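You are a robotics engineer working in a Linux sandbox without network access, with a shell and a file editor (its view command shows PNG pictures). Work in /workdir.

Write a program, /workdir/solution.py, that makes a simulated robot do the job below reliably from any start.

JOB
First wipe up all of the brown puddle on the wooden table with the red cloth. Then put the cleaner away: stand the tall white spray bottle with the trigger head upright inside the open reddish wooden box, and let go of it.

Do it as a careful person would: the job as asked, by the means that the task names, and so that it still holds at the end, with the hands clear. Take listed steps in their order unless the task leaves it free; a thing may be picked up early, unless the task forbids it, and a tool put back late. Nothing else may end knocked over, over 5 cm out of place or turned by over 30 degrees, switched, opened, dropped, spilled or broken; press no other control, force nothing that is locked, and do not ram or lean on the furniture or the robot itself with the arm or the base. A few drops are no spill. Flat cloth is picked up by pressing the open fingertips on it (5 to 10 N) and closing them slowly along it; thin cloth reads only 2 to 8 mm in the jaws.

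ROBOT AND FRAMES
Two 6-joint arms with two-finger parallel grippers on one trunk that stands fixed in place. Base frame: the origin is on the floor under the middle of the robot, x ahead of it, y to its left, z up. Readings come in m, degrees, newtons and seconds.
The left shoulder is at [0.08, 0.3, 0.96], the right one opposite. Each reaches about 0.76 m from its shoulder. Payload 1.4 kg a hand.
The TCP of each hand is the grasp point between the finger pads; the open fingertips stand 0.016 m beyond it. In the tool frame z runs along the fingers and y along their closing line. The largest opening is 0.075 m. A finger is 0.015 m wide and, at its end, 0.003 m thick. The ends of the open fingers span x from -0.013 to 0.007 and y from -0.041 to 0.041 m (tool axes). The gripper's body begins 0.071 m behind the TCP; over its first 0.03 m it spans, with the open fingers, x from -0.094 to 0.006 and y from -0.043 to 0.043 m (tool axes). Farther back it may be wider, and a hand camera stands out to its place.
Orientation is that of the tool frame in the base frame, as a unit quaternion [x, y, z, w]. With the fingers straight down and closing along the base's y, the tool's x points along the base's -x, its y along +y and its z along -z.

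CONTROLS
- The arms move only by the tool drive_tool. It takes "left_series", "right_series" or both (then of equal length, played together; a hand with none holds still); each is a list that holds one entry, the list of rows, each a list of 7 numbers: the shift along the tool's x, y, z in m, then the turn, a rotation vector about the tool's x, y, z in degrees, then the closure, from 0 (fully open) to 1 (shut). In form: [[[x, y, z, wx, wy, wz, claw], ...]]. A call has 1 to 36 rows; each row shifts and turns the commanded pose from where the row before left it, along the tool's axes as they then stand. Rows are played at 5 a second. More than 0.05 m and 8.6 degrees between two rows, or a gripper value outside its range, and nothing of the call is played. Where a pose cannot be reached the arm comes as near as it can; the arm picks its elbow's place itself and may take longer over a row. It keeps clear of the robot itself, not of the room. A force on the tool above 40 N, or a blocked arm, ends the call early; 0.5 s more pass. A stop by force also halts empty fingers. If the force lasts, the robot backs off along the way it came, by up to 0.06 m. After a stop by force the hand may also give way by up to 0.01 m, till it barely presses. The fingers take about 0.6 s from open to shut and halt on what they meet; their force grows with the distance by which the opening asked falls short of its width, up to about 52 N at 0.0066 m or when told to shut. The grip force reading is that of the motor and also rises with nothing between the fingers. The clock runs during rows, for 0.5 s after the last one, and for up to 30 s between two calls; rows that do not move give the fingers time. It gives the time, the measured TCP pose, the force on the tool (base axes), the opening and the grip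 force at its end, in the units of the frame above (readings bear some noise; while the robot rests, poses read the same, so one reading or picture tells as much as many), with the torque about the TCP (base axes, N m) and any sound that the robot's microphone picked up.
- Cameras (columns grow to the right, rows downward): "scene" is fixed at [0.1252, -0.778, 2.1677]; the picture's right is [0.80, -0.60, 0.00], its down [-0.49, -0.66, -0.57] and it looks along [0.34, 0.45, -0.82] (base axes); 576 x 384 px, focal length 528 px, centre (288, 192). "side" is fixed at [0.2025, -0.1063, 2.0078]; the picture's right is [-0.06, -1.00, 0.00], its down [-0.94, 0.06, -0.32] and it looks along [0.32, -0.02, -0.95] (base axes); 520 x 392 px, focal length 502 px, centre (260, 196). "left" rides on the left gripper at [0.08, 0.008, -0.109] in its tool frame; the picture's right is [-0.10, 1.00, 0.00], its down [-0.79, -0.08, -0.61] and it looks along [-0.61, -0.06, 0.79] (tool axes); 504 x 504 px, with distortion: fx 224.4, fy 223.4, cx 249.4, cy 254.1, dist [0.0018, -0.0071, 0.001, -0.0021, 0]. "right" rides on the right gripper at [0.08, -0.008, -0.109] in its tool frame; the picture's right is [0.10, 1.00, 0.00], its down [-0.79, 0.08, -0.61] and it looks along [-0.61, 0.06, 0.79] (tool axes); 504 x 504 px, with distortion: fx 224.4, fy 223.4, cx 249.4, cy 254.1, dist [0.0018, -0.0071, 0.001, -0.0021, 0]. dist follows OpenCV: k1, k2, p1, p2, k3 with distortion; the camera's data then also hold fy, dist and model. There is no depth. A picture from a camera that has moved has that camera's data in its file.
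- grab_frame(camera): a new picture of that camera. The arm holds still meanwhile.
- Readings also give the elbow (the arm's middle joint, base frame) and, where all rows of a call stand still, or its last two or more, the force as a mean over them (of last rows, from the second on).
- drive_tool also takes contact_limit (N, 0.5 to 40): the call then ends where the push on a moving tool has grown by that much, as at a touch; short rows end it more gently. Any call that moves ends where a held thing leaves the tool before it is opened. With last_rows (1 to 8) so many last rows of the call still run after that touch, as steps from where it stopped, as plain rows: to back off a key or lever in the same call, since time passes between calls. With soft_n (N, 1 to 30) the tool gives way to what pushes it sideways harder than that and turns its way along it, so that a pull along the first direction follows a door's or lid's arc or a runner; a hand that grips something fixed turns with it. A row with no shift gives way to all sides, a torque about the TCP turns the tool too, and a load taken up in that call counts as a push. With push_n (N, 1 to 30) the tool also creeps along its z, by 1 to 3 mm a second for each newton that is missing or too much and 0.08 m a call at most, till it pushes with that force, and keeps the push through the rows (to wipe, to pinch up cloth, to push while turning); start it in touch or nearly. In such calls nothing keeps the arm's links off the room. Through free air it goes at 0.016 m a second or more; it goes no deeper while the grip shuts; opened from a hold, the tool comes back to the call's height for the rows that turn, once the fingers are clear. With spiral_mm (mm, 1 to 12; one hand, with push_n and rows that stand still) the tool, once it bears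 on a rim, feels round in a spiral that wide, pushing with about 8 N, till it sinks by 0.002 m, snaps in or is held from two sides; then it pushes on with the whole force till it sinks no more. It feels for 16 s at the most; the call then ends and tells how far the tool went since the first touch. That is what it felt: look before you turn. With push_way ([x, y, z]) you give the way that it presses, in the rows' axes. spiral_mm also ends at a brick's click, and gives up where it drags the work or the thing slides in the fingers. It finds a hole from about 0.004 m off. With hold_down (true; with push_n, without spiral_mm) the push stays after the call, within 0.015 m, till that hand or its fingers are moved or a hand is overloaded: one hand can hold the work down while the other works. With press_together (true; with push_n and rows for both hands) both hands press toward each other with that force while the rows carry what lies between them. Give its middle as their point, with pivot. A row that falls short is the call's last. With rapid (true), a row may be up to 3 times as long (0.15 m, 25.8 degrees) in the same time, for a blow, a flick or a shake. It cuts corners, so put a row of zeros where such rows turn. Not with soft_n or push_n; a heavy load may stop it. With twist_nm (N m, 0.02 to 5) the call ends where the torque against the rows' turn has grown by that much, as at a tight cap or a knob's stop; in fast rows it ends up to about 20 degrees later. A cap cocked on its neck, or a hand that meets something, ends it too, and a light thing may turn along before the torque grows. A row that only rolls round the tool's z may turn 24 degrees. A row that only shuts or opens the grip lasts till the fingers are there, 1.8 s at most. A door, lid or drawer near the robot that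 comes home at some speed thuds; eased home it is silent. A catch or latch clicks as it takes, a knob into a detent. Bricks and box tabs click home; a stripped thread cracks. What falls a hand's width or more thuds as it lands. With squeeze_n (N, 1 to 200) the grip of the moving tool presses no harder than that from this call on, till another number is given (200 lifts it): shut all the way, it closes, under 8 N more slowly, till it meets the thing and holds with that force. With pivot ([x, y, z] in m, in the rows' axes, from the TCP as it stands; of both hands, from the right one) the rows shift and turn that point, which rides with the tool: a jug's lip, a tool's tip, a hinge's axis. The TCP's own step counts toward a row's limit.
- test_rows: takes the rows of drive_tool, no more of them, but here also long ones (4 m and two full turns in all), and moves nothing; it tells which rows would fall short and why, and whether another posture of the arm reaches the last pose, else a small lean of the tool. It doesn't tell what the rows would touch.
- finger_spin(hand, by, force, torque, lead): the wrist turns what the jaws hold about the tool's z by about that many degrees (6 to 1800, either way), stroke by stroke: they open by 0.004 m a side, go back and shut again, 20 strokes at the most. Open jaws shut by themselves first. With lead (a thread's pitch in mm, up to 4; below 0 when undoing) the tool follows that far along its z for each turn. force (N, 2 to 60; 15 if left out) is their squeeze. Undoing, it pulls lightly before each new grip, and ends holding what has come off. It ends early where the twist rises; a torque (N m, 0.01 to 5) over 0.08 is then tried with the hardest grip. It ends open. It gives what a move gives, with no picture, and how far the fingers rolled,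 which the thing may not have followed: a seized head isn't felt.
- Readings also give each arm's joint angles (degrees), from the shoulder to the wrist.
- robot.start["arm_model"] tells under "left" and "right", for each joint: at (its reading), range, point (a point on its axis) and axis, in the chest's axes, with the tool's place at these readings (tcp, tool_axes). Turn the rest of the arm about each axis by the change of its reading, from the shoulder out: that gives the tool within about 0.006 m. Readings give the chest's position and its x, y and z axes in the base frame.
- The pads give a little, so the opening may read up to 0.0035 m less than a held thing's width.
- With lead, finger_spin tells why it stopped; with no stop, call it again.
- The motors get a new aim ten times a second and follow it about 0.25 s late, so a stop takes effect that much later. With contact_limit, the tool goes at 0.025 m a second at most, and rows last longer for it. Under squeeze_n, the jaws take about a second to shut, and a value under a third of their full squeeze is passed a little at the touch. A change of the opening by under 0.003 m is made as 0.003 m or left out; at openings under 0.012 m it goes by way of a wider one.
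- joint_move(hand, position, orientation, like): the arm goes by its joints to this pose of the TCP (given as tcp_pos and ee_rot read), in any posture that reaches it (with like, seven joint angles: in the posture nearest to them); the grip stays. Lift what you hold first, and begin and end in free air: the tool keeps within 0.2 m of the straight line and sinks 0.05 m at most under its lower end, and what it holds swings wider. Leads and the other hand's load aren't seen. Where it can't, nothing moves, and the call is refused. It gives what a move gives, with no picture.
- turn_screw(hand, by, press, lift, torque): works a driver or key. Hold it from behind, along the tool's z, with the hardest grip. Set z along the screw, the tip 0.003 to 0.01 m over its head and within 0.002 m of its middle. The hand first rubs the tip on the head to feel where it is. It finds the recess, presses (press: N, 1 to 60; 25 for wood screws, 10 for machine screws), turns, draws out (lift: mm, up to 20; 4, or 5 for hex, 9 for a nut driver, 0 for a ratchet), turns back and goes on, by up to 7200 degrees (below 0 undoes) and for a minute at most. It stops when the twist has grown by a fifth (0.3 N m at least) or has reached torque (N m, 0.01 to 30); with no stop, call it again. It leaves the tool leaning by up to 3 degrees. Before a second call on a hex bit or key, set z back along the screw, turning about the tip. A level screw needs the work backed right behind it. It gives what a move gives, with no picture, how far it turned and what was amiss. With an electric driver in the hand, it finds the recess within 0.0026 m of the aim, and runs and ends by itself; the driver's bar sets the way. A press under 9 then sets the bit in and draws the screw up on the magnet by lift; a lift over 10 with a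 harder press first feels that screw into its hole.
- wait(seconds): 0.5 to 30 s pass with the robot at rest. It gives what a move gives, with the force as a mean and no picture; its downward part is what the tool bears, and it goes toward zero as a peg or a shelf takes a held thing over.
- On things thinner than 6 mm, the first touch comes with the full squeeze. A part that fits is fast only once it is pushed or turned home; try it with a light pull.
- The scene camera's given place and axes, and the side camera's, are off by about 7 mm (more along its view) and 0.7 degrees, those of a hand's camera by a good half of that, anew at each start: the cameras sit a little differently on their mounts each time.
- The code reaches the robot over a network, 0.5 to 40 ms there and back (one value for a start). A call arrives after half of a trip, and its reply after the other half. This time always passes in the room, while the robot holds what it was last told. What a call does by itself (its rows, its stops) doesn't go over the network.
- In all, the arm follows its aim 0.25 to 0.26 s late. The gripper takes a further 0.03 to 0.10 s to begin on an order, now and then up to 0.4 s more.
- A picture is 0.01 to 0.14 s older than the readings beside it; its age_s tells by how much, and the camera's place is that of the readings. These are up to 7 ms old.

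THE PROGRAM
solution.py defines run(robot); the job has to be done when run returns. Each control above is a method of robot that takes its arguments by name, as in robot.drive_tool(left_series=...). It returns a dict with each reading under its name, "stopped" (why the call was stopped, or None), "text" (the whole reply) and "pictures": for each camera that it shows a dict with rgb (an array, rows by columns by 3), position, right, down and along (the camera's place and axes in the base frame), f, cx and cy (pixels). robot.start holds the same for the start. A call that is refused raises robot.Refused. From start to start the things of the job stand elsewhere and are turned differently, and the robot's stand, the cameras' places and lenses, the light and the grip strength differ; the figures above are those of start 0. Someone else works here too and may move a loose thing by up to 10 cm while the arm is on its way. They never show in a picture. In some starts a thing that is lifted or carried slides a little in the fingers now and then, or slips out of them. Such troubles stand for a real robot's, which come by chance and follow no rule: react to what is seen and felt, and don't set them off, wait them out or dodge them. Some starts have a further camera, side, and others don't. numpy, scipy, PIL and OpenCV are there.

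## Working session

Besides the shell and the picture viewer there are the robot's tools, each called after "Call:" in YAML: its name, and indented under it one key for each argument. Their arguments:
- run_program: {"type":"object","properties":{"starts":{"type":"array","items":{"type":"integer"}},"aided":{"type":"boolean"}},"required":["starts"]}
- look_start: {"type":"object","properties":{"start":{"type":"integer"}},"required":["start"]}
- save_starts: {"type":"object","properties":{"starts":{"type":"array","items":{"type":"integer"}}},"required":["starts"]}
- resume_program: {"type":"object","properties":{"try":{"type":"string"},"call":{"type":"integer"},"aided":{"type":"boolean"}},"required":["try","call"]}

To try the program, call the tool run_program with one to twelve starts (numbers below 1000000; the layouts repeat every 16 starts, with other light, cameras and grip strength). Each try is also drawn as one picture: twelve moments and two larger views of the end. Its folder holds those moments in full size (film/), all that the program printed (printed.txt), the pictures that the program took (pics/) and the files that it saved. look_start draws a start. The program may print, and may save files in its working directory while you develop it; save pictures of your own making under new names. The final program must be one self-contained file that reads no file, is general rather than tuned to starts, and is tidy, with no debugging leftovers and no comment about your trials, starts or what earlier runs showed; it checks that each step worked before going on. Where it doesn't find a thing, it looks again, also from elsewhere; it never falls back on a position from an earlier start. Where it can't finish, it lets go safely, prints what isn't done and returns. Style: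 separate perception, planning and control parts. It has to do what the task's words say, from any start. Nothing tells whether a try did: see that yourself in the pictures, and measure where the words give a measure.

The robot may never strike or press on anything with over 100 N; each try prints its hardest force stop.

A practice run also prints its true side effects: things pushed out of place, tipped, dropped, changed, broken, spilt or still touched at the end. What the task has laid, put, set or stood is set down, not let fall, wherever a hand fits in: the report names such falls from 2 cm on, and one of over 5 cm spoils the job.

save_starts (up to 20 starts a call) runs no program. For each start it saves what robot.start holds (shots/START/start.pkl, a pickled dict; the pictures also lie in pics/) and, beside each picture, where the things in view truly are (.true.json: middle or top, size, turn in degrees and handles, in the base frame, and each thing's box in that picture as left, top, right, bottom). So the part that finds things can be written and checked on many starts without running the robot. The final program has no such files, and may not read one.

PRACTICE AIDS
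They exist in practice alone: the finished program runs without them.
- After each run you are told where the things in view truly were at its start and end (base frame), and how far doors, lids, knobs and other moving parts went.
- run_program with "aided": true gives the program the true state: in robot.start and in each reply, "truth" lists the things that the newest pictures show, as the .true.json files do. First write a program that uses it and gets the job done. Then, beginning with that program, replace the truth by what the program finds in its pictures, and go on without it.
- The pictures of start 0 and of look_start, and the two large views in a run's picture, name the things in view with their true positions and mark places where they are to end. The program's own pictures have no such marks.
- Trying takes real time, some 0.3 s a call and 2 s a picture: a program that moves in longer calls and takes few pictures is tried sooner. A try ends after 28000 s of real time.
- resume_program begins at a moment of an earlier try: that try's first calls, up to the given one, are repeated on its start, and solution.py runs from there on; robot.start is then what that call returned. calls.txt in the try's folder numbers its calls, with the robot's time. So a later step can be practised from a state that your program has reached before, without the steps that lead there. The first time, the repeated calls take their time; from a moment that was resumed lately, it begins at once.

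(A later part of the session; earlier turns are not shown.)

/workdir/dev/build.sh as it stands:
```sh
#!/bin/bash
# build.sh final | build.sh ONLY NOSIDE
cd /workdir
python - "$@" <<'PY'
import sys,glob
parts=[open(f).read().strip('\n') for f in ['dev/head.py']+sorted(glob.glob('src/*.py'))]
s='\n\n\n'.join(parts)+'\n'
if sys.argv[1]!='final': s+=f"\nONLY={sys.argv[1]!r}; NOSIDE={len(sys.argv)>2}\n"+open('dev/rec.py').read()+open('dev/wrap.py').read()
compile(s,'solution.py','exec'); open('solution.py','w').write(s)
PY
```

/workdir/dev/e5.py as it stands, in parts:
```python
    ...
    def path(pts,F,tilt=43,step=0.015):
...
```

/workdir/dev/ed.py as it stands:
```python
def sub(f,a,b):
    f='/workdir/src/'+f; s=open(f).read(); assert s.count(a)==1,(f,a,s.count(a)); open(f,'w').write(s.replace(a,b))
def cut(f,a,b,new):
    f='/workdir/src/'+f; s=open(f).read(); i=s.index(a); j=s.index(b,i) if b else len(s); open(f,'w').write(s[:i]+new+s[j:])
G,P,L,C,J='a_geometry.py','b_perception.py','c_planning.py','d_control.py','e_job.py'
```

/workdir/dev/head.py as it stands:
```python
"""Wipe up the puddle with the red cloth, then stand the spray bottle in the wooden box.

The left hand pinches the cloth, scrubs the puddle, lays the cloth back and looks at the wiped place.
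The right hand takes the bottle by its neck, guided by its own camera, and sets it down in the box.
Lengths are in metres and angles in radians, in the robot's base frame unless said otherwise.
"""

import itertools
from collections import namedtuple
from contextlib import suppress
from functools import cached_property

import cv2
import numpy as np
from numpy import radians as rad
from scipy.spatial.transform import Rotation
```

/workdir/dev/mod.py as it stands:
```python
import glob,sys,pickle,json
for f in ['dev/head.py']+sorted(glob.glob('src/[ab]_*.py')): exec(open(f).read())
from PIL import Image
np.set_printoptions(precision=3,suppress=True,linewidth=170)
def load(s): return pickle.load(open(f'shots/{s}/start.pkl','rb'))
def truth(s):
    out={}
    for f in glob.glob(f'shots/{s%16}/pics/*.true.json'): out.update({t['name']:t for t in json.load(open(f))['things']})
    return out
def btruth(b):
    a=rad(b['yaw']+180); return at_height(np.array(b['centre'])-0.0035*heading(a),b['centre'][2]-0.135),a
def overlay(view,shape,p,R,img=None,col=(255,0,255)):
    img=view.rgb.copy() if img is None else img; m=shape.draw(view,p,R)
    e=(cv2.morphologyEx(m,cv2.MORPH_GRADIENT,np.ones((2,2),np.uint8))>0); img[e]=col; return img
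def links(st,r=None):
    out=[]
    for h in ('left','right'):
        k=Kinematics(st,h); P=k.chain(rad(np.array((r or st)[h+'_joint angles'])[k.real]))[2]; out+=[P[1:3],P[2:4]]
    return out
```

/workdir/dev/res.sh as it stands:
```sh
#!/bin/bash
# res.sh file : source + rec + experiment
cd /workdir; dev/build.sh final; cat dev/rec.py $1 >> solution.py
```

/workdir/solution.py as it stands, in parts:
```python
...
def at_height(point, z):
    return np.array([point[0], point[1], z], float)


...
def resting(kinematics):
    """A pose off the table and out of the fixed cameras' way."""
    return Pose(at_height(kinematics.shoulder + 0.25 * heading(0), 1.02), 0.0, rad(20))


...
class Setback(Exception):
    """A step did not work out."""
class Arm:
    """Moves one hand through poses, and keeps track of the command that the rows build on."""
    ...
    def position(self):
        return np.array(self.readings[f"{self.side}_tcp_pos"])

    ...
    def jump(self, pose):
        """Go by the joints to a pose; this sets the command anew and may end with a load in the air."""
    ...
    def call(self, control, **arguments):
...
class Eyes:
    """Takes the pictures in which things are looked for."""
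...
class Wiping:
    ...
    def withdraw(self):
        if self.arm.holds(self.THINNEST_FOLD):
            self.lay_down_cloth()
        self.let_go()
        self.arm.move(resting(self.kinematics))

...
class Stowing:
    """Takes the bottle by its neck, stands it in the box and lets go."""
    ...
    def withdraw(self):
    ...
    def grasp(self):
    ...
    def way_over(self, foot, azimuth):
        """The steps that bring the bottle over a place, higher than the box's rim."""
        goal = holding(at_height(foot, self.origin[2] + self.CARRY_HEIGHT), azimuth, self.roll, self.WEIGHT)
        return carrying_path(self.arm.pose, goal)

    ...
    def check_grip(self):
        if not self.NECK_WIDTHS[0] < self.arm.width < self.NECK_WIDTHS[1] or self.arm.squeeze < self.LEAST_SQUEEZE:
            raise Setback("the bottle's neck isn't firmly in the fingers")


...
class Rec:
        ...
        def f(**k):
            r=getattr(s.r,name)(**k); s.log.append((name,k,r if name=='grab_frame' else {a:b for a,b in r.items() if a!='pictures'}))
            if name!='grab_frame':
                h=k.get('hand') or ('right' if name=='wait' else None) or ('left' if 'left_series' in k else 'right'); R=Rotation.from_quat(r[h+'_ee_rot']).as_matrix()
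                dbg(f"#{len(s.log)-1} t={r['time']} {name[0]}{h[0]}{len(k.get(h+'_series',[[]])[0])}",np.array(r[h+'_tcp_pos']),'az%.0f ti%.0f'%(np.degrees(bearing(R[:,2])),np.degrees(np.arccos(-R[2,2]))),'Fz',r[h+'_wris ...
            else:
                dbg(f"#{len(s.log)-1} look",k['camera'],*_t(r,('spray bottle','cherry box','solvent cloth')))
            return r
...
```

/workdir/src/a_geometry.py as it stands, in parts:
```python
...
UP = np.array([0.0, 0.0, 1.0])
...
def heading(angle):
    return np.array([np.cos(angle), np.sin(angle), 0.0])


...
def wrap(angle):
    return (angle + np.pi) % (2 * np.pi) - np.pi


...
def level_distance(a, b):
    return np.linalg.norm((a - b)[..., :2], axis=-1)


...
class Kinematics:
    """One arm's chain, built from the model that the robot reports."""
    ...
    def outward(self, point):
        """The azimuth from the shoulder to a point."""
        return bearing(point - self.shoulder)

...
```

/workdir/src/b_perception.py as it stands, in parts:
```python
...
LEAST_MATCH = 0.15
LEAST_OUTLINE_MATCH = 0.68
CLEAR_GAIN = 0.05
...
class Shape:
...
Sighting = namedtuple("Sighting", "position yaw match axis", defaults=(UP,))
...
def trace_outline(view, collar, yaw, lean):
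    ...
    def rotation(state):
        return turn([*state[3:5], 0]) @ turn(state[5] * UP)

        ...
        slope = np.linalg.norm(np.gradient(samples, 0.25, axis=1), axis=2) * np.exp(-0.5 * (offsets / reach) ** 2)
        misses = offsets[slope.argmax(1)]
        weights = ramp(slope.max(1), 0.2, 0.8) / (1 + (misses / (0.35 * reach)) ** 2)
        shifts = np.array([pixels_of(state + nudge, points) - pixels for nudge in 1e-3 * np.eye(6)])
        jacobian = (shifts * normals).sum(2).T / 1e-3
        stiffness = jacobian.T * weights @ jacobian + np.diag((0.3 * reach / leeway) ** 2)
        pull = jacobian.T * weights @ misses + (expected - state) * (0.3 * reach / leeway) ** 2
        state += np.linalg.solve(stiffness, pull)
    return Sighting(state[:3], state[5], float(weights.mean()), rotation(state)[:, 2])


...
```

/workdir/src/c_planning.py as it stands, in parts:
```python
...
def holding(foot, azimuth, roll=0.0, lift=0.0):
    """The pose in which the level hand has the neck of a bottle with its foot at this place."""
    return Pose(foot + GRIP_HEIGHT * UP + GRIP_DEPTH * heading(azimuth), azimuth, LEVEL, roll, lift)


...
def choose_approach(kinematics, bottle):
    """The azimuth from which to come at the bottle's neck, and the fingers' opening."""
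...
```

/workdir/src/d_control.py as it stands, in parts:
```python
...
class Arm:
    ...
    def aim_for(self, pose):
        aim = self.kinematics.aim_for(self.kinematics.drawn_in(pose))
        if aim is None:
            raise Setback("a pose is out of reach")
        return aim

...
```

```bash
cd /workdir && python - <<'E'
exec(open('dev/ed.py').read())
sub(P,'''    return Sighting(state[:3], state[5], float(weights.mean()), rotation(state)[:, 2])
''','''    shown = np.all((pixels >= 0) & (pixels < picture.shape[1::-1]), axis=1)
    match = weights[shown].sum() / max(shown.sum(), 0.7 * len(shown))
    return Sighting(state[:3], state[5], float(match), rotation(state)[:, 2])
''')
E
time python dev/tcollar.py 028 032 033 036 | grep -v False
```

```text
0 49
[[ 0.708  0.68   0.    -0.006 -0.005 -0.002  0.371]
 [ 0.812  0.786  0.262 -0.003 -0.003 -0.     0.41 ]
 [ 0.852  0.84   0.439 -0.001 -0.     0.     0.751]
 [ 0.898  0.89   0.644  0.002  0.001  0.001  0.822]
 [ 0.925  0.91   0.797  0.005  0.003  0.002  0.881]]
1 47
[[ 0.823  0.77   0.    -0.003 -0.004 -0.001  0.188]
 [ 0.856  0.836  0.    -0.002 -0.002 -0.     0.206]
 [ 0.891  0.88   0.296 -0.001 -0.     0.     0.4  ]
 [ 0.916  0.91   0.401  0.     0.     0.001  0.602]
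 [ 0.934  0.94   0.729  0.001  0.001  0.002  0.635]]
2 47
[[ 0.822  0.81   0.    -0.004 -0.003 -0.001  0.191]
 [ 0.837  0.82   0.    -0.001 -0.001 -0.     0.199]
 [ 0.878  0.86   0.    -0.    -0.     0.     0.392]
 [ 0.904  0.9    0.326  0.     0.     0.001  0.601]
 [ 0.918  0.92   0.443  0.001  0.001  0.002  0.889]]
('runs/028_start17', 7, 0, True) [ 0.859  0.85   0.721 -0.003 -0.001  0.     0.775]
('runs/028_start28', 7, 0, True) [ 0.845  0.84   0.642 -0.002 -0.003  0.001  0.781]
('runs/028_start30', 7, 0, True) [ 0.708  0.71   0.553  0.002 -0.    -0.001  0.797]
('runs/032_start38', 35, 0, True) [ 0.853  0.85   0.644  0.    -0.    -0.     0.842]
('runs/033_start44', 38, 0, True) [ 0.9    0.88   0.654 -0.002 -0.003  0.     0.778]
('runs/033_start49', 37, 0, True) [ 0.839  0.83   0.725 -0.003 -0.001  0.     0.751]
('runs/033_start54', 38, 0, True) [ 0.845  0.85   0.797  0.    -0.    -0.     0.658]
('runs/033_start55', 39, 1, True) [ 0.9    0.85   0.622 -0.002 -0.001  0.     0.551]
('runs/036_start60', 37, 0, True) [ 0.863  0.85   0.608 -0.001 -0.002  0.001  0.548]
('runs/036_start61', 37, 0, True) [0.776   nan 0.553   nan   nan   nan 0.568]
('runs/036_start67', 38, 0, True) [0.833   nan 0.612   nan   nan   nan 0.821]
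('runs/036_start67', 45, 0, True) [ 0.84   0.7    0.647  0.002  0.001 -0.002  0.762]
('runs/036_start67', 47, 1, True) [0.872 0.86  0.729 0.001 0.001 0.001 0.557]
real	0m39.472s
user	1m12.426s
sys	0m1.426s
```

```bash
cd /workdir && sed -i 's/^LEAST_OUTLINE_MATCH = 0.68/LEAST_OUTLINE_MATCH = 0.62/' src/b_perception.py && python dev/carry.py 036 | cut -c1-330; python - <<'E'
import sys; sys.path.insert(0,'dev')
from mod import *
exec(open('src/c_planning.py').read())
for s in range(16):
    st=load(s); k=Kinematics(st,'right'); t=truth(s); p,a=btruth(t['spray bottle']); o=k.outward(p)
    spare=p+0.015*heading(o)+0.015*UP
    ok=[w for w in range(-90,91,5) if k.aim_for(holding(spare,o+rad(w))) is not None]
    az,op=choose_approach(k,Sighting(p,a,1))
    print(s,p[:2],'r %.3f'%level_distance(p,k.shoulder),'out %3.0f'%np.degrees(o),'noz %4.0f'%np.degrees(wrap(a-o)),'swivel',ok[0],ok[-1],'chosen noz %4.0f'%np.degrees(wrap(a-az)),'box',t['cherry box']['centre'][:2])
E
grep -A30 -m1 " w 0.03" runs/020_start20/dbg.txt | cut -c1-200 | head -12
```

```text
036_start56 
   grip#44 w0.03 h1.071 [#57 h0.3 slid129 F36 w0.0 t7] top4.1 maxtilt7 
   grip#71 w0.0323 h1.065 (d#105 h1.0 t0 w0.0323) (d#106 h1.0 t0 w0.0323) (d#108 h1.0 t0 w0.0749) top16.2 maxtilt1
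036_start57 
   grip#43 w0.03 h1.080 (d#79 h1.0 t0 w0.03) (d#80 h1.0 t1 w0.03) (d#82 h1.0 t0 w0.075) top17.6 maxtilt2
036_start58 
   grip#44 w0.0336 h1.060 (d#83 h1.0 t0 w0.0334) (d#84 h1.0 t0 w0.0334) (d#86 h1.0 t0 w0.0749) top17.7 maxtilt1
036_start59 
   grip#43 w0.0315 h1.089 (d#80 h1.1 t1 w0.0315) (d#81 h1.1 t1 w0.0315) (d#83 h1.0 t0 w0.0504) top17.3 maxtilt2
036_start60 
   grip#43 w0.0297 h1.075 (d#84 h1.1 t2 w0.0295) (d#85 h1.1 t3 w0.0295) (d#87 h1.1 t3 w0.0295) (d#88 h1.0 t0 w0.0748) top17.6 maxtilt3
036_start61 
   grip#50 w0.031 h1.044 [#65 h2.5 slid27 F0 w0.0333 t11] (d#67 h-10.7 t90 w0.075) top3.3 maxtilt11
036_start62 
   grip#47 w0.0326 h1.055 (d#86 h1.1 t2 w0.031) (d#87 h1.1 t1 w0.031) (d#89 h1.0 t0 w0.0749) top16.7 maxtilt2
036_start63 
   grip#43 w0.0316 h1.079 (d#78 h1.0 t0 w0.0316) (d#79 h1.0 t0 w0.0316) (d#81 h1.0 t0 w0.0499) top17.7 maxtilt2
036_start64 
   grip#43 w0.0311 h1.071 (d#82 h1.1 t4 w0.0294) (d#83 h1.1 t5 w0.0294) (d#85 h1.0 t0 w0.0502) top17.3 maxtilt5
036_start65 
   grip#41 w0.032 h1.077 (d#77 h1.0 t1 w0.032) (d#78 h1.0 t1 w0.032) (d#80 h1.0 t0 w0.0749) top16.9 maxtilt1
036_start66 
   grip#43 w0.0318 h1.071 (d#81 h1.1 t1 w0.0318) (d#82 h1.0 t1 w0.0318) (d#84 h1.0 t0 w0.0496) top17.9 maxtilt2
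036_start67 
   grip#51 w0.0336 h1.032 [#87 h15.3 slid13 F38 w0.0311 t2] (d#89 h1.1 t2 w0.0304) (d#90 h1.1 t1 w0.0304) (d#92 h1.0 t0 w0.0749) top16.7 maxtilt3
0 [ 0.53  -0.084] r 0.518 out  25 noz  129 swivel -65 65 chosen noz   90 box [0.596, -0.454]
1 [0.671 0.031] r 0.695 out  28 noz  177 swivel -25 25 chosen noz -180 box [0.752, -0.25]
2 [ 0.558 -0.225] r 0.503 out   9 noz  -75 swivel -65 65 chosen noz  -90 box [0.712, -0.525]
3 [0.625 0.056] r 0.668 out  32 noz -168 swivel -40 40 chosen noz -180 box [0.751, -0.255]
4 [ 0.646 -0.162] r 0.602 out  13 noz -119 swivel -65 65 chosen noz  -90 box [0.681, -0.532]
5 [ 0.561 -0.115] r 0.534 out  20 noz  117 swivel -65 65 chosen noz   90 box [0.717, -0.392]
6 [ 0.701 -0.167] r 0.655 out  12 noz -171 swivel -45 45 chosen noz -180 box [0.622, -0.399]
7 [ 0.629 -0.153] r 0.588 out  15 noz  172 swivel -70 70 chosen noz -180 box [0.728, -0.373]
8 [ 0.754 -0.222] r 0.699 out   6 noz  -50 swivel -25 25 chosen noz  -25 box [0.747, -0.459]
9 [ 0.525 -0.162] r 0.485 out  17 noz   39 swivel -65 65 chosen noz   25 box [0.669, -0.413]
10 [ 0.532 -0.098] r 0.513 out  23 noz  -34 swivel -65 65 chosen noz  -25 box [0.749, -0.402]
11 [ 0.638 -0.119] r 0.606 out  17 noz  112 swivel -65 65 chosen noz   90 box [0.609, -0.44]
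12 [ 0.65  -0.184] r 0.602 out  11 noz -143 swivel -65 65 chosen noz -180 box [0.689, -0.443]
13 [ 0.718 -0.207] r 0.664 out   8 noz  -16 swivel -40 40 chosen noz  -25 box [0.738, -0.47]
14 [ 0.577 -0.105] r 0.553 out  21 noz  142 swivel -65 65 chosen noz -180 box [0.557, -0.463]
15 [ 0.624 -0.259] r 0.565 out   4 noz -108 swivel -65 65 chosen noz  -90 box [0.679, -0.51]
#41 t=132.2 drive right n=8 [0.6408, -0.1645, 1.0847] az -17.2 tilt 90.3 F [-4.7, -1.5, 0.4] w 0.0325 58.2
#42 look side spray bott [0.645, -0.165, 1.015] yaw 74.0 tilt 0 cherry box [0.681, -0.532, 0.915] yaw -54.0 tilt 0
    fit bottle None
#43 look side spray bott [0.645, -0.165, 1.015] yaw 74.0 tilt 0 cherry box [0.681, -0.532, 0.915] yaw -54.0 tilt 0
    fit box [ 0.679 -0.526  0.88 ] yaw -54 m 0.92 [0. 0.]
    choose_spot (array([ 0.673, -0.529,  0.903]), -51, 'room 0.058')
#44 t=134.3 drive right n=3 [0.6412, -0.165, 1.0863] az -17.1 tilt 90.5 F [-5.3, -2.1, -1.9] w 0.0325 57.8
#45 t=135.9 joint right n=0 [0.6385, -0.1645, 1.2512] az -16.4 tilt 91.2 F [1.5, 0.2, 1.4] w 0.0 39.7 stopped (right hand): the held thing left the tool; the commanded pose is now the measured one
#46 t=138.7 drive right n=10 [0.6452, -0.1594, 1.2315] az -12.7 tilt 89.7 F [0.1, 0.6, -0.9] w 0.05 0.0
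#47 t=142.2 drive right n=15 [0.5282, -0.1347, 1.2398] az -12.5 tilt 89.9 F [4.3, 1.9, 3.1] w 0.05 0.0
#48 t=145.2 drive right n=12 [0.3125, -0.2992, 1.0193] az -1.8 tilt 20.6 F [1.6, 2.0, 2.5] w 0.05 0.1
#49 look side spray bott [0.849, -0.264, 0.907] yaw 82.0 tilt 91 cherry box [0.681, -0.532, 0.915] yaw -54.0 tilt 0
```

```bash
cd /workdir && cat > dev/x_slip.py <<'E'
# experiment: loosen the grip a few cm up and see whether the bottle topples
import time
def run(robot):
    global GRIP_DEPTH, GRIP_HEIGHT, choose_approach
    robot=Rec(robot); rng=np.random.default_rng(int(time.time()*1e3)%2**31)
    left,right=Arm(robot,'left'),Arm(robot,'right'); eyes=Eyes(robot,(left,right)); k=right.kinematics
    for a in (left,right): a.jump(resting(a.kinematics))
    S=Stowing(right,eyes); out=open('slip.txt','a')
    for trial in range(TRIALS):
        robot.grab_frame(camera='side'); b=robot.truth('spray bottle')
        if b['tilt']>20: break
        yaw=rad(b['yaw']+180); p=at_height(np.array(b['centre'])-0.0035*heading(yaw),0.88); o=k.outward(p)
        x=robot.truth('cherry box')
        if level_distance(p,np.array(x['centre']))<0.19: break
        opts=[]
        for noz,op,depth,height in CONFIGS:
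            GRIP_DEPTH,GRIP_HEIGHT=depth,height
            for sg in (1,-1):
                sw=wrap(yaw-sg*rad(noz)-o)
                if abs(sw)<rad(58) and k.aim_for(holding(p+0.015*heading(o)+0.015*UP,o+sw)) is not None: opts.append((sg*noz,op,depth,height,o+sw))
        if not opts: break
        noz,op,GRIP_DEPTH,GRIP_HEIGHT,az=opts[rng.integers(len(opts))]
        choose_approach=lambda *a:(az,op)
        S.bottle=Sighting(p,yaw,1.0); h=rng.uniform(0.015,0.04); kind='emu'; info=''
        try:
            S.grasp(); w0=right.width
        except Setback as e:
            print(f'noz {noz} depth {GRIP_DEPTH} height {GRIP_HEIGHT} NOGRASP w{right.width} {e}',file=out,flush=True)
            with suppress(Setback): S.withdraw()
            continue
        g=robot.truth('spray bottle'); hh=0
        try:
            for pose in S.way_over(S.origin,S.azimuth):
                z=right.position[2]; right.jump(pose); S.check_grip()
                if right.position[2]-z>0.025: raise Setback('rise')
                hh=robot.truth('spray bottle')['centre'][2]-1.015
                if hh>h: break
            c=1-0.0338/0.075
            right.call(robot.drive_tool,right_series=[[[0]*6+[c]]*3+[[0]*6+[1.0]]])
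        except Setback as e:
            if 'blocked' not in str(e): kind='real'
        m=robot.truth('spray bottle'); right.readings=robot.wait(seconds=1.5); n=robot.truth('spray bottle'); w=right.width
        for _ in range(2):
            with suppress(Setback):
                S.withdraw(); break
        robot.grab_frame(camera='side'); f=robot.truth('spray bottle')
        print(f"noz {noz} depth {GRIP_DEPTH} height {GRIP_HEIGHT} {kind} r {level_distance(p,k.shoulder):.2f} w0 {w0} push {level_distance(np.array(g['centre']),np.array(b['centre'])):.3f} h {hh:.3f} -> t{m['tilt']} t{n['tilt']} w {w} h {n['centre'][2]-1.015:.3f} end t{f['tilt']} moved {level_distance(np.array(f['centre']),np.array(b['centre'])):.3f}",file=out,flush=True)
E
cat > /tmp/c.py <<'E'
TRIALS=7
CONFIGS=[(0,0.075,0.005,0.191),(180,0.075,0.005,0.191),(25,0.075,0.005,0.191),(90,0.05,0.005,0.191),(90,0.05,0.015,0.191),(60,0.05,0.005,0.191),(120,0.05,0.005,0.191)]
E
dev/res.sh dev/x_slip.py; cat /tmp/c.py >> solution.py
```

```text
(no output)
```

Call:
run_program:
  starts: [13,29,8,9,10,7,4,1,12,15]
  aided: true

```text
start 13: the program ran to its end; ended at 254 s after 183 calls; force stops 0; side effects: none; picture: runs/037_start13/film.png
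truly, at the start (base frame, m): solvent cloth middle [0.683, 0.058, 0.881], its own corners [[0.573, 0.129, 0.881], [0.574, -0.01, 0.881], [0.79, -0.008, 0.881], [0.789, 0.13, 0.881]], 100% lying open; spray bottle middle [0.721, -0.207, 1.015], turned 172.0 degrees; cherry box middle [0.738, -0.47, 0.915], turned 4.0 degrees; spray bottle trigger middle [0.758, -0.212, 1.105], turned to -0.0 degrees (shut 0.0, open 20.0)
truly, at the end (base frame, m): solvent cloth middle [0.683, 0.058, 0.881], its own corners [[0.573, 0.129, 0.881], [0.574, -0.01, 0.881], [0.79, -0.008, 0.881], [0.789, 0.13, 0.881]], 100% lying open; spray bottle middle [0.682, -0.28, 1.015], turned -159.0 degrees; cherry box middle [0.738, -0.47, 0.915], turned 4.0 degrees; spray bottle trigger middle [0.716, -0.267, 1.105], turned to -0.0 degrees (shut 0.0, open 20.0)
truly, parts that move: spray bottle trigger turns from 0 (shut) to 20 (open) degrees: -0 at the start, -0 to -0 on the way, -0 at the end

start 29: the program ran to its end; ended at 42 s after 32 calls; force stops 0; side effects: spray cleaner tipped; picture: runs/037_start29/film.png
truly, at the start (base frame, m): solvent cloth middle [0.683, 0.058, 0.881], its own corners [[0.573, 0.129, 0.881], [0.574, -0.01, 0.881], [0.79, -0.008, 0.881], [0.789, 0.13, 0.881]], 100% lying open; spray bottle middle [0.721, -0.207, 1.015], turned 172.0 degrees; cherry box middle [0.738, -0.47, 0.915], turned 4.0 degrees; spray bottle trigger middle [0.758, -0.212, 1.105], turned to -0.0 degrees (shut 0.0, open 20.0)
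truly, at the end (base frame, m): solvent cloth middle [0.682, 0.058, 0.881], its own corners [[0.571, 0.129, 0.881], [0.572, -0.01, 0.881], [0.789, -0.008, 0.881], [0.787, 0.131, 0.881]], 100% lying open; spray bottle middle [0.61, -0.06, 0.907], turned -150.0 degrees; cherry box middle [0.738, -0.47, 0.915], turned 4.0 degrees; spray bottle trigger middle [0.597, 0.037, 0.905], turned to -0.0 degrees (shut 0.0, open 20.0)
truly, parts that move: spray bottle trigger turns from 0 (shut) to 20 (open) degrees: -0 at the start, -0 to -0 on the way, -0 at the end

start 8: the program ran to its end; ended at 194 s after 141 calls; force stops 0; side effects: spray bottle was let fall 4 cm into its place; picture: runs/037_start8/film.png
truly, at the start (base frame, m): solvent cloth middle [0.683, 0.058, 0.881], its own corners [[0.573, 0.129, 0.881], [0.574, -0.01, 0.881], [0.79, -0.008, 0.881], [0.789, 0.13, 0.881]], 100% lying open; spray bottle middle [0.757, -0.224, 1.015], turned 136.0 degrees; cherry box middle [0.747, -0.459, 0.915], turned 127.0 degrees; spray bottle trigger middle [0.783, -0.249, 1.105], turned to -0.0 degrees (shut 0.0, open 20.0)
truly, at the end (base frame, m): solvent cloth middle [0.683, 0.058, 0.881], its own corners [[0.573, 0.129, 0.881], [0.574, -0.01, 0.881], [0.79, -0.008, 0.881], [0.789, 0.13, 0.881]], 100% lying open; spray bottle middle [0.786, -0.198, 1.015], turned 172.0 degrees; cherry box middle [0.747, -0.459, 0.915], turned 127.0 degrees
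truly, parts that move: spray bottle trigger turns from 0 (shut) to 20 (open) degrees: -0 at the start, -0 to -0 on the way, -0 at the end

start 9: the program ran to its end; ended at 131 s after 103 calls; force stops 0; side effects: none; picture: runs/037_start9/film.png
truly, at the start (base frame, m): solvent cloth middle [0.683, 0.058, 0.881], its own corners [[0.573, 0.129, 0.881], [0.574, -0.01, 0.881], [0.79, -0.008, 0.881], [0.789, 0.13, 0.881]], 100% lying open; spray bottle middle [0.527, -0.159, 1.015], turned -124.0 degrees; cherry box middle [0.669, -0.413, 0.915], turned -4.0 degrees; spray bottle trigger middle [0.548, -0.129, 1.105], turned to -0.0 degrees (shut 0.0, open 20.0)
truly, at the end (base frame, m): solvent cloth middle [0.683, 0.058, 0.881], its own corners [[0.573, 0.129, 0.881], [0.574, -0.01, 0.881], [0.79, -0.008, 0.881], [0.789, 0.13, 0.881]], 100% lying open; spray bottle middle [0.495, -0.18, 1.015], turned -137.0 degrees; cherry box middle [0.669, -0.413, 0.915], turned -4.0 degrees; spray bottle trigger middle [0.522, -0.155, 1.105], turned to -0.0 degrees (shut 0.0, open 20.0)
truly, parts that move: spray bottle trigger turns from 0 (shut) to 20 (open) degrees: -0 at the start, -0 to -0 on the way, -0 at the end

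start 10: the program ran to its end; ended at 178 s after 127 calls; force stops 0; side effects: none; picture: runs/037_start10/film.png
truly, at the start (base frame, m): solvent cloth middle [0.683, 0.058, 0.881], its own corners [[0.573, 0.129, 0.881], [0.574, -0.01, 0.881], [0.79, -0.008, 0.881], [0.789, 0.13, 0.881]], 100% lying open; spray bottle middle [0.535, -0.099, 1.015], turned 169.0 degrees; cherry box middle [0.749, -0.402, 0.915], turned 68.0 degrees; spray bottle trigger middle [0.571, -0.107, 1.105], turned to -0.0 degrees (shut 0.0, open 20.0)
truly, at the end (base frame, m): solvent cloth middle [0.683, 0.058, 0.881], its own corners [[0.573, 0.129, 0.881], [0.574, -0.01, 0.881], [0.79, -0.008, 0.881], [0.789, 0.13, 0.881]], 100% lying open; spray bottle middle [0.481, -0.107, 1.015], turned 177.0 degrees; cherry box middle [0.749, -0.402, 0.915], turned 68.0 degrees; spray bottle trigger middle [0.517, -0.109, 1.105], turned to -0.0 degrees (shut 0.0, open 20.0)
truly, parts that move: spray bottle trigger turns from 0 (shut) to 20 (open) degrees: -0 at the start, -0 to -0 on the way, -0 at the end

start 7: the program ran to its end; ended at 91 s after 75 calls; force stops 0; side effects: none; picture: runs/037_start7/film.png
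truly, at the start (base frame, m): solvent cloth middle [0.683, 0.058, 0.881], its own corners [[0.573, 0.129, 0.881], [0.574, -0.01, 0.881], [0.79, -0.008, 0.881], [0.789, 0.13, 0.881]], 100% lying open; spray bottle middle [0.626, -0.153, 1.015], turned 7.0 degrees; cherry box middle [0.728, -0.373, 0.915], turned 106.0 degrees; spray bottle trigger middle [0.589, -0.158, 1.105], turned to -0.0 degrees (shut 0.0, open 20.0)
truly, at the end (base frame, m): solvent cloth middle [0.683, 0.058, 0.881], its own corners [[0.573, 0.129, 0.881], [0.574, -0.01, 0.881], [0.79, -0.008, 0.881], [0.789, 0.13, 0.881]], 100% lying open; spray bottle middle [0.609, -0.169, 1.015], turned 14.0 degrees; cherry box middle [0.728, -0.373, 0.915], turned 106.0 degrees; spray bottle trigger middle [0.573, -0.178, 1.105], turned to -0.0 degrees (shut 0.0, open 20.0)
truly, parts that move: spray bottle trigger turns from 0 (shut) to 20 (open) degrees: -0 at the start, -0 to -0 on the way, -0 at the end

start 4: the program ran to its end; ended at 277 s after 206 calls; force stops 0; side effects: none; picture: runs/037_start4/film.png
truly, at the start (base frame, m): solvent cloth middle [0.683, 0.008, 0.881], its own corners [[0.573, 0.079, 0.881], [0.574, -0.06, 0.881], [0.79, -0.058, 0.881], [0.789, 0.08, 0.881]], 100% lying open; spray bottle middle [0.645, -0.165, 1.015], turned 74.0 degrees; cherry box middle [0.681, -0.532, 0.915], turned -54.0 degrees; spray bottle trigger middle [0.635, -0.201, 1.105], turned to -0.0 degrees (shut 0.0, open 20.0)
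truly, at the end (base frame, m): solvent cloth middle [0.683, 0.008, 0.881], its own corners [[0.573, 0.079, 0.881], [0.574, -0.06, 0.881], [0.79, -0.058, 0.881], [0.789, 0.08, 0.881]], 100% lying open; spray bottle middle [0.622, -0.167, 1.015], turned 40.0 degrees; cherry box middle [0.681, -0.532, 0.915], turned -54.0 degrees; spray bottle trigger middle [0.594, -0.191, 1.105], turned to -0.0 degrees (shut 0.0, open 20.0)
truly, parts that move: spray bottle trigger turns from 0 (shut) to 20 (open) degrees: -0 at the start, -0 to -0 on the way, -0 at the end

start 1: the program ran to its end; ended at 274 s after 195 calls; force stops 0; side effects: none; picture: runs/037_start1/film.png
truly, at the start (base frame, m): solvent cloth middle [0.683, 0.258, 0.881], its own corners [[0.573, 0.329, 0.881], [0.574, 0.19, 0.881], [0.79, 0.192, 0.881], [0.789, 0.33, 0.881]], 100% lying open; spray bottle middle [0.668, 0.03, 1.015], turned 25.0 degrees; cherry box middle [0.752, -0.25, 0.915], turned 168.0 degrees; spray bottle trigger middle [0.635, 0.014, 1.105], turned to -0.0 degrees (shut 0.0, open 20.0)
truly, at the end (base frame, m): solvent cloth middle [0.683, 0.258, 0.881], its own corners [[0.573, 0.329, 0.881], [0.574, 0.19, 0.881], [0.79, 0.192, 0.881], [0.789, 0.33, 0.881]], 100% lying open; spray bottle middle [0.646, 0.051, 1.015], turned 44.0 degrees; cherry box middle [0.752, -0.25, 0.915], turned 168.0 degrees; spray bottle trigger middle [0.619, 0.025, 1.105], turned to -0.0 degrees (shut 0.0, open 20.0)
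truly, parts that move: spray bottle trigger turns from 0 (shut) to 20 (open) degrees: -0 at the start, -0 to -0 on the way, -0 at the end

start 12: the program ran to its end; ended at 247 s after 187 calls; force stops 0; side effects: spray cleaner tipped; picture: runs/037_start12/film.png
truly, at the start (base frame, m): solvent cloth middle [0.683, 0.058, 0.881], its own corners [[0.573, 0.129, 0.881], [0.574, -0.01, 0.881], [0.79, -0.008, 0.881], [0.789, 0.13, 0.881]], 100% lying open; spray bottle middle [0.648, -0.187, 1.015], turned 48.0 degrees; cherry box middle [0.689, -0.443, 0.915], turned 28.0 degrees; spray bottle trigger middle [0.624, -0.214, 1.105], turned to -0.0 degrees (shut 0.0, open 20.0)
truly, at the end (base frame, m): solvent cloth middle [0.683, 0.058, 0.881], its own corners [[0.573, 0.129, 0.881], [0.574, -0.01, 0.881], [0.79, -0.008, 0.881], [0.789, 0.13, 0.881]], 100% lying open; spray bottle middle [0.76, -0.257, 0.907], turned 42.0 degrees; cherry box middle [0.688, -0.467, 0.915], turned 28.0 degrees
truly, parts that move: spray bottle trigger turns from 0 (shut) to 20 (open) degrees: -0 at the start, -0 to -0 on the way, -0 at the end

start 15: the program ran to its end; ended at 266 s after 206 calls; force stops 0; side effects: none; picture: runs/037_start15/film.png
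truly, at the start (base frame, m): solvent cloth middle [0.683, 0.058, 0.881], its own corners [[0.573, 0.129, 0.881], [0.574, -0.01, 0.881], [0.79, -0.008, 0.881], [0.789, 0.13, 0.881]], 100% lying open; spray bottle middle [0.623, -0.262, 1.015], turned 76.0 degrees; cherry box middle [0.679, -0.51, 0.915], turned -101.0 degrees; spray bottle trigger middle [0.615, -0.298, 1.105], turned to -0.0 degrees (shut 0.0, open 20.0)
truly, at the end (base frame, m): solvent cloth middle [0.683, 0.058, 0.881], its own corners [[0.573, 0.129, 0.881], [0.574, -0.01, 0.881], [0.79, -0.008, 0.881], [0.789, 0.13, 0.881]], 100% lying open; spray bottle middle [0.617, -0.181, 1.015], turned 80.0 degrees; cherry box middle [0.679, -0.51, 0.915], turned -101.0 degrees; spray bottle trigger middle [0.61, -0.217, 1.105], turned to -0.0 degrees (shut 0.0, open 20.0)
truly, parts that move: spray bottle trigger turns from 0 (shut) to 20 (open) degrees: -0 at the start, -0 to -0 on the way, -0 at the end
```

```bash
cd /workdir; ls; ls runs | tail -15; for f in runs/037_start*/slip.txt; do echo "== $f"; cat $f; done
```

```text
dev
pics
runs
shots
solution.py
src
start0
v
036_start63
036_start64
036_start65
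036_start66
036_start67
037_start1
037_start10
037_start12
037_start13
037_start15
037_start29
037_start4
037_start7
037_start8
037_start9
== runs/037_start1/slip.txt
noz -180 depth 0.005 height 0.191 real r 0.70 w0 0.0315 push 0.004 h 0.001 -> t2 t2 w 0.0237 h 0.001 end t0 moved 0.003
noz -180 depth 0.005 height 0.191 emu r 0.70 w0 0.0315 push 0.004 h 0.051 -> t2 t0 w 0.0 h 0.000 end t0 moved 0.014
noz -180 depth 0.005 height 0.191 emu r 0.70 w0 0.0315 push 0.004 h 0.033 -> t2 t0 w 0.0 h 0.000 end t0 moved 0.015
noz 180 depth 0.005 height 0.191 emu r 0.69 w0 0.0317 push 0.004 h 0.021 -> t0 t0 w 0.0 h 0.000 end t0 moved 0.002
noz 180 depth 0.005 height 0.191 emu r 0.69 w0 0.0315 push 0.004 h 0.030 -> t1 t0 w 0.0 h 0.000 end t0 moved 0.013
noz 180 depth 0.005 height 0.191 real r 0.68 w0 0.0315 push 0.004 h 0.001 -> t2 t1 w 0.0239 h 0.000 end t0 moved 0.005
noz -180 depth 0.005 height 0.191 emu r 0.68 w0 0.0315 push 0.004 h 0.018 -> t0 t0 w 0.0 h 0.000 end t0 moved 0.004
== runs/037_start10/slip.txt
noz 0 depth 0.005 height 0.191 emu r 0.51 w0 0.0302 push 0.001 h 0.023 -> t4 t3 w 0.0 h 0.001 end t0 moved 0.007
noz 0 depth 0.005 height 0.191 emu r 0.51 w0 0.0302 push 0.000 h 0.034 -> t1 t0 w 0.0 h 0.000 end t0 moved 0.009
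noz -60 depth 0.005 height 0.191 NOGRASP w0.0324 stopped in row 2 (right hand): the held thing left the tool; the commanded pose is now the measured one
noz 25 depth 0.005 height 0.191 NOGRASP w0.0749 a pose is out of reach
noz -60 depth 0.005 height 0.191 NOGRASP w0.04 stopped in row 1 (right hand): the held thing left the tool; the commanded pose is now the measured one
noz 25 depth 0.005 height 0.191 NOGRASP w0.0749 a pose is out of reach
noz 0 depth 0.005 height 0.191 emu r 0.47 w0 0.0302 push 0.001 h 0.048 -> t0 t0 w 0.0 h 0.000 end t0 moved 0.017
== runs/037_start12/slip.txt
noz -180 depth 0.005 height 0.191 emu r 0.60 w0 0.03 push 0.000 h 0.026 -> t0 t0 w 0.0 h 0.000 end t0 moved 0.016
noz -120 depth 0.005 height 0.191 emu r 0.59 w0 0.0305 push 0.001 h 0.028 -> t5 t5 w 0.0324 h 0.001 end t0 moved 0.009
noz -180 depth 0.005 height 0.191 emu r 0.59 w0 0.0293 push 0.000 h 0.047 -> t0 t0 w 0.0 h 0.000 end t0 moved 0.012
noz -180 depth 0.005 height 0.191 emu r 0.58 w0 0.0305 push 0.001 h 0.028 -> t1 t0 w 0.0 h 0.000 end t0 moved 0.004
noz -90 depth 0.015 height 0.191 emu r 0.57 w0 0.031 push 0.000 h 0.050 -> t11 t11 w 0.0336 h 0.003 end t0 moved 0.019
noz -120 depth 0.005 height 0.191 emu r 0.58 w0 0.0331 push 0.006 h 0.028 -> t9 t91 w 0.0 h -0.107 end t91 moved 0.170
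== runs/037_start13/slip.txt
noz 0 depth 0.005 height 0.191 emu r 0.66 w0 0.0311 push 0.001 h 0.025 -> t0 t0 w 0.0 h 0.000 end t0 moved 0.008
noz 25 depth 0.005 height 0.191 emu r 0.66 w0 0.0313 push 0.001 h 0.046 -> t15 t2 w 0.0 h 0.001 end t0 moved 0.024
noz 0 depth 0.005 height 0.191 emu r 0.64 w0 0.0316 push 0.001 h 0.037 -> t0 t0 w 0.0 h 0.000 end t0 moved 0.016
noz -60 depth 0.005 height 0.191 NOGRASP w0.05 a pose is out of reach
noz -25 depth 0.005 height 0.191 emu r 0.62 w0 0.0316 push 0.001 h 0.031 -> t6 t6 w 0.0238 h 0.002 end t0 moved 0.028
noz 25 depth 0.005 height 0.191 emu r 0.64 w0 0.0313 push 0.000 h 0.037 -> t2 t0 w 0.0 h 0.000 end t0 moved 0.028
noz 0 depth 0.005 height 0.191 real r 0.62 w0 0.0301 push 0.001 h 0.000 -> t1 t1 w 0.0316 h 0.000 end t0 moved 0.007
== runs/037_start15/slip.txt
noz -60 depth 0.005 height 0.191 emu r 0.57 w0 0.0297 push 0.006 h 0.020 -> t5 t1 w 0.0 h 0.000 end t0 moved 0.017
noz -120 depth 0.005 height 0.191 emu r 0.57 w0 0.0325 push 0.004 h 0.042 -> t2 t1 w 0.0 h 0.000 end t0 moved 0.011
noz -120 depth 0.005 height 0.191 real r 0.58 w0 0.0325 push 0.004 h 0.003 -> t3 t3 w 0.0325 h 0.001 end t0 moved 0.004
noz -120 depth 0.005 height 0.191 emu r 0.58 w0 0.0322 push 0.004 h 0.039 -> t12 t1 w 0.0 h 0.000 end t0 moved 0.037
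noz -60 depth 0.005 height 0.191 emu r 0.56 w0 0.0297 push 0.006 h 0.036 -> t7 t1 w 0.0 h 0.000 end t0 moved 0.016
noz -90 depth 0.005 height 0.191 emu r 0.56 w0 0.0318 push 0.000 h 0.033 -> t9 t5 w 0.0 h 0.001 end t0 moved 0.017
noz -90 depth 0.015 height 0.191 emu r 0.56 w0 0.0315 push 0.000 h 0.035 -> t2 t1 w 0.0 h 0.000 end t0 moved 0.017
== runs/037_start29/slip.txt
noz -25 depth 0.005 height 0.191 emu r 0.66 w0 0.0304 push 0.001 h 0.029 -> t12 t12 w 0.0 h 0.005 end t91 moved 0.184
== runs/037_start4/slip.txt
noz -90 depth 0.005 height 0.191 emu r 0.60 w0 0.0299 push 0.000 h 0.028 -> t1 t0 w 0.0 h 0.000 end t0 moved 0.010
noz 180 depth 0.005 height 0.191 emu r 0.61 w0 0.0299 push 0.001 h 0.025 -> t0 t0 w 0.0 h 0.000 end t0 moved 0.008
noz -90 depth 0.005 height 0.191 real r 0.60 w0 0.031 push 0.001 h 0.007 -> t1 t2 w 0.0326 h 0.001 end t0 moved 0.008
noz 180 depth 0.005 height 0.191 real r 0.61 w0 0.0297 push 0.000 h 0.002 -> t2 t1 w 0.0301 h 0.011 end t0 moved 0.000
noz -120 depth 0.005 height 0.191 emu r 0.61 w0 0.0301 push 0.001 h 0.021 -> t5 t5 w 0.0317 h 0.002 end t0 moved 0.014
noz 180 depth 0.005 height 0.191 emu r 0.62 w0 0.0297 push 0.000 h 0.034 -> t0 t0 w 0.0 h 0.000 end t0 moved 0.020
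noz -180 depth 0.005 height 0.191 emu r 0.60 w0 0.0297 push 0.001 h 0.025 -> t0 t0 w 0.0 h 0.000 end t0 moved 0.016
== runs/037_start7/slip.txt
noz 120 depth 0.005 height 0.191 NOGRASP w0.05 a pose is out of reach
noz 180 depth 0.005 height 0.191 emu r 0.59 w0 0.032 push 0.000 h 0.029 -> t0 t0 w 0.0 h 0.000 end t0 moved 0.013
noz 120 depth 0.005 height 0.191 NOGRASP w0.0499 a pose is out of reach
noz 120 depth 0.005 height 0.191 NOGRASP w0.0499 a pose is out of reach
noz 120 depth 0.005 height 0.191 NOGRASP w0.0499 a pose is out of reach
noz 120 depth 0.005 height 0.191 NOGRASP w0.0499 a pose is out of reach
noz 180 depth 0.005 height 0.191 emu r 0.58 w0 0.0322 push 0.001 h 0.031 -> t0 t0 w 0.0 h 0.000 end t0 moved 0.011
== runs/037_start8/slip.txt
noz -25 depth 0.005 height 0.191 real r 0.70 w0 0.0318 push 0.003 h 0.000 -> t1 t4 w 0.024 h 0.001 end t0 moved 0.011
noz 0 depth 0.005 height 0.191 emu r 0.70 w0 0.0315 push 0.001 h 0.040 -> t1 t1 w 0.0 h 0.000 end t0 moved 0.012
noz -25 depth 0.005 height 0.191 emu r 0.71 w0 0.031 push 0.004 h 0.034 -> t1 t0 w 0.0 h 0.000 end t0 moved 0.021
noz 0 depth 0.005 height 0.191 real r 0.71 w0 0.0318 push 0.000 h 0.020 -> t1 t0 w 0.0 h 0.000 end t0 moved 0.007
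noz 0 depth 0.005 height 0.191 emu r 0.71 w0 0.0323 push 0.000 h 0.045 -> t0 t0 w 0.0 h 0.000 end t0 moved 0.021
== runs/037_start9/slip.txt
noz 0 depth 0.005 height 0.191 emu r 0.49 w0 0.0299 push 0.001 h 0.031 -> t0 t0 w 0.0 h 0.000 end t0 moved 0.010
noz 90 depth 0.005 height 0.191 NOGRASP w0.0499 a pose is out of reach
noz 90 depth 0.015 height 0.191 NOGRASP w0.0499 a pose is out of reach
noz 90 depth 0.005 height 0.191 NOGRASP w0.0499 a pose is out of reach
noz 90 depth 0.015 height 0.191 NOGRASP w0.0499 a pose is out of reach
noz 0 depth 0.005 height 0.191 emu r 0.48 w0 0.0307 push 0.002 h 0.044 -> t0 t0 w 0.0 h 0.000 end t0 moved 0.015
noz 0 depth 0.005 height 0.191 emu r 0.46 w0 0.0307 push 0.002 h 0.045 -> t0 t0 w 0.0 h 0.000 end t0 moved 0.017
```

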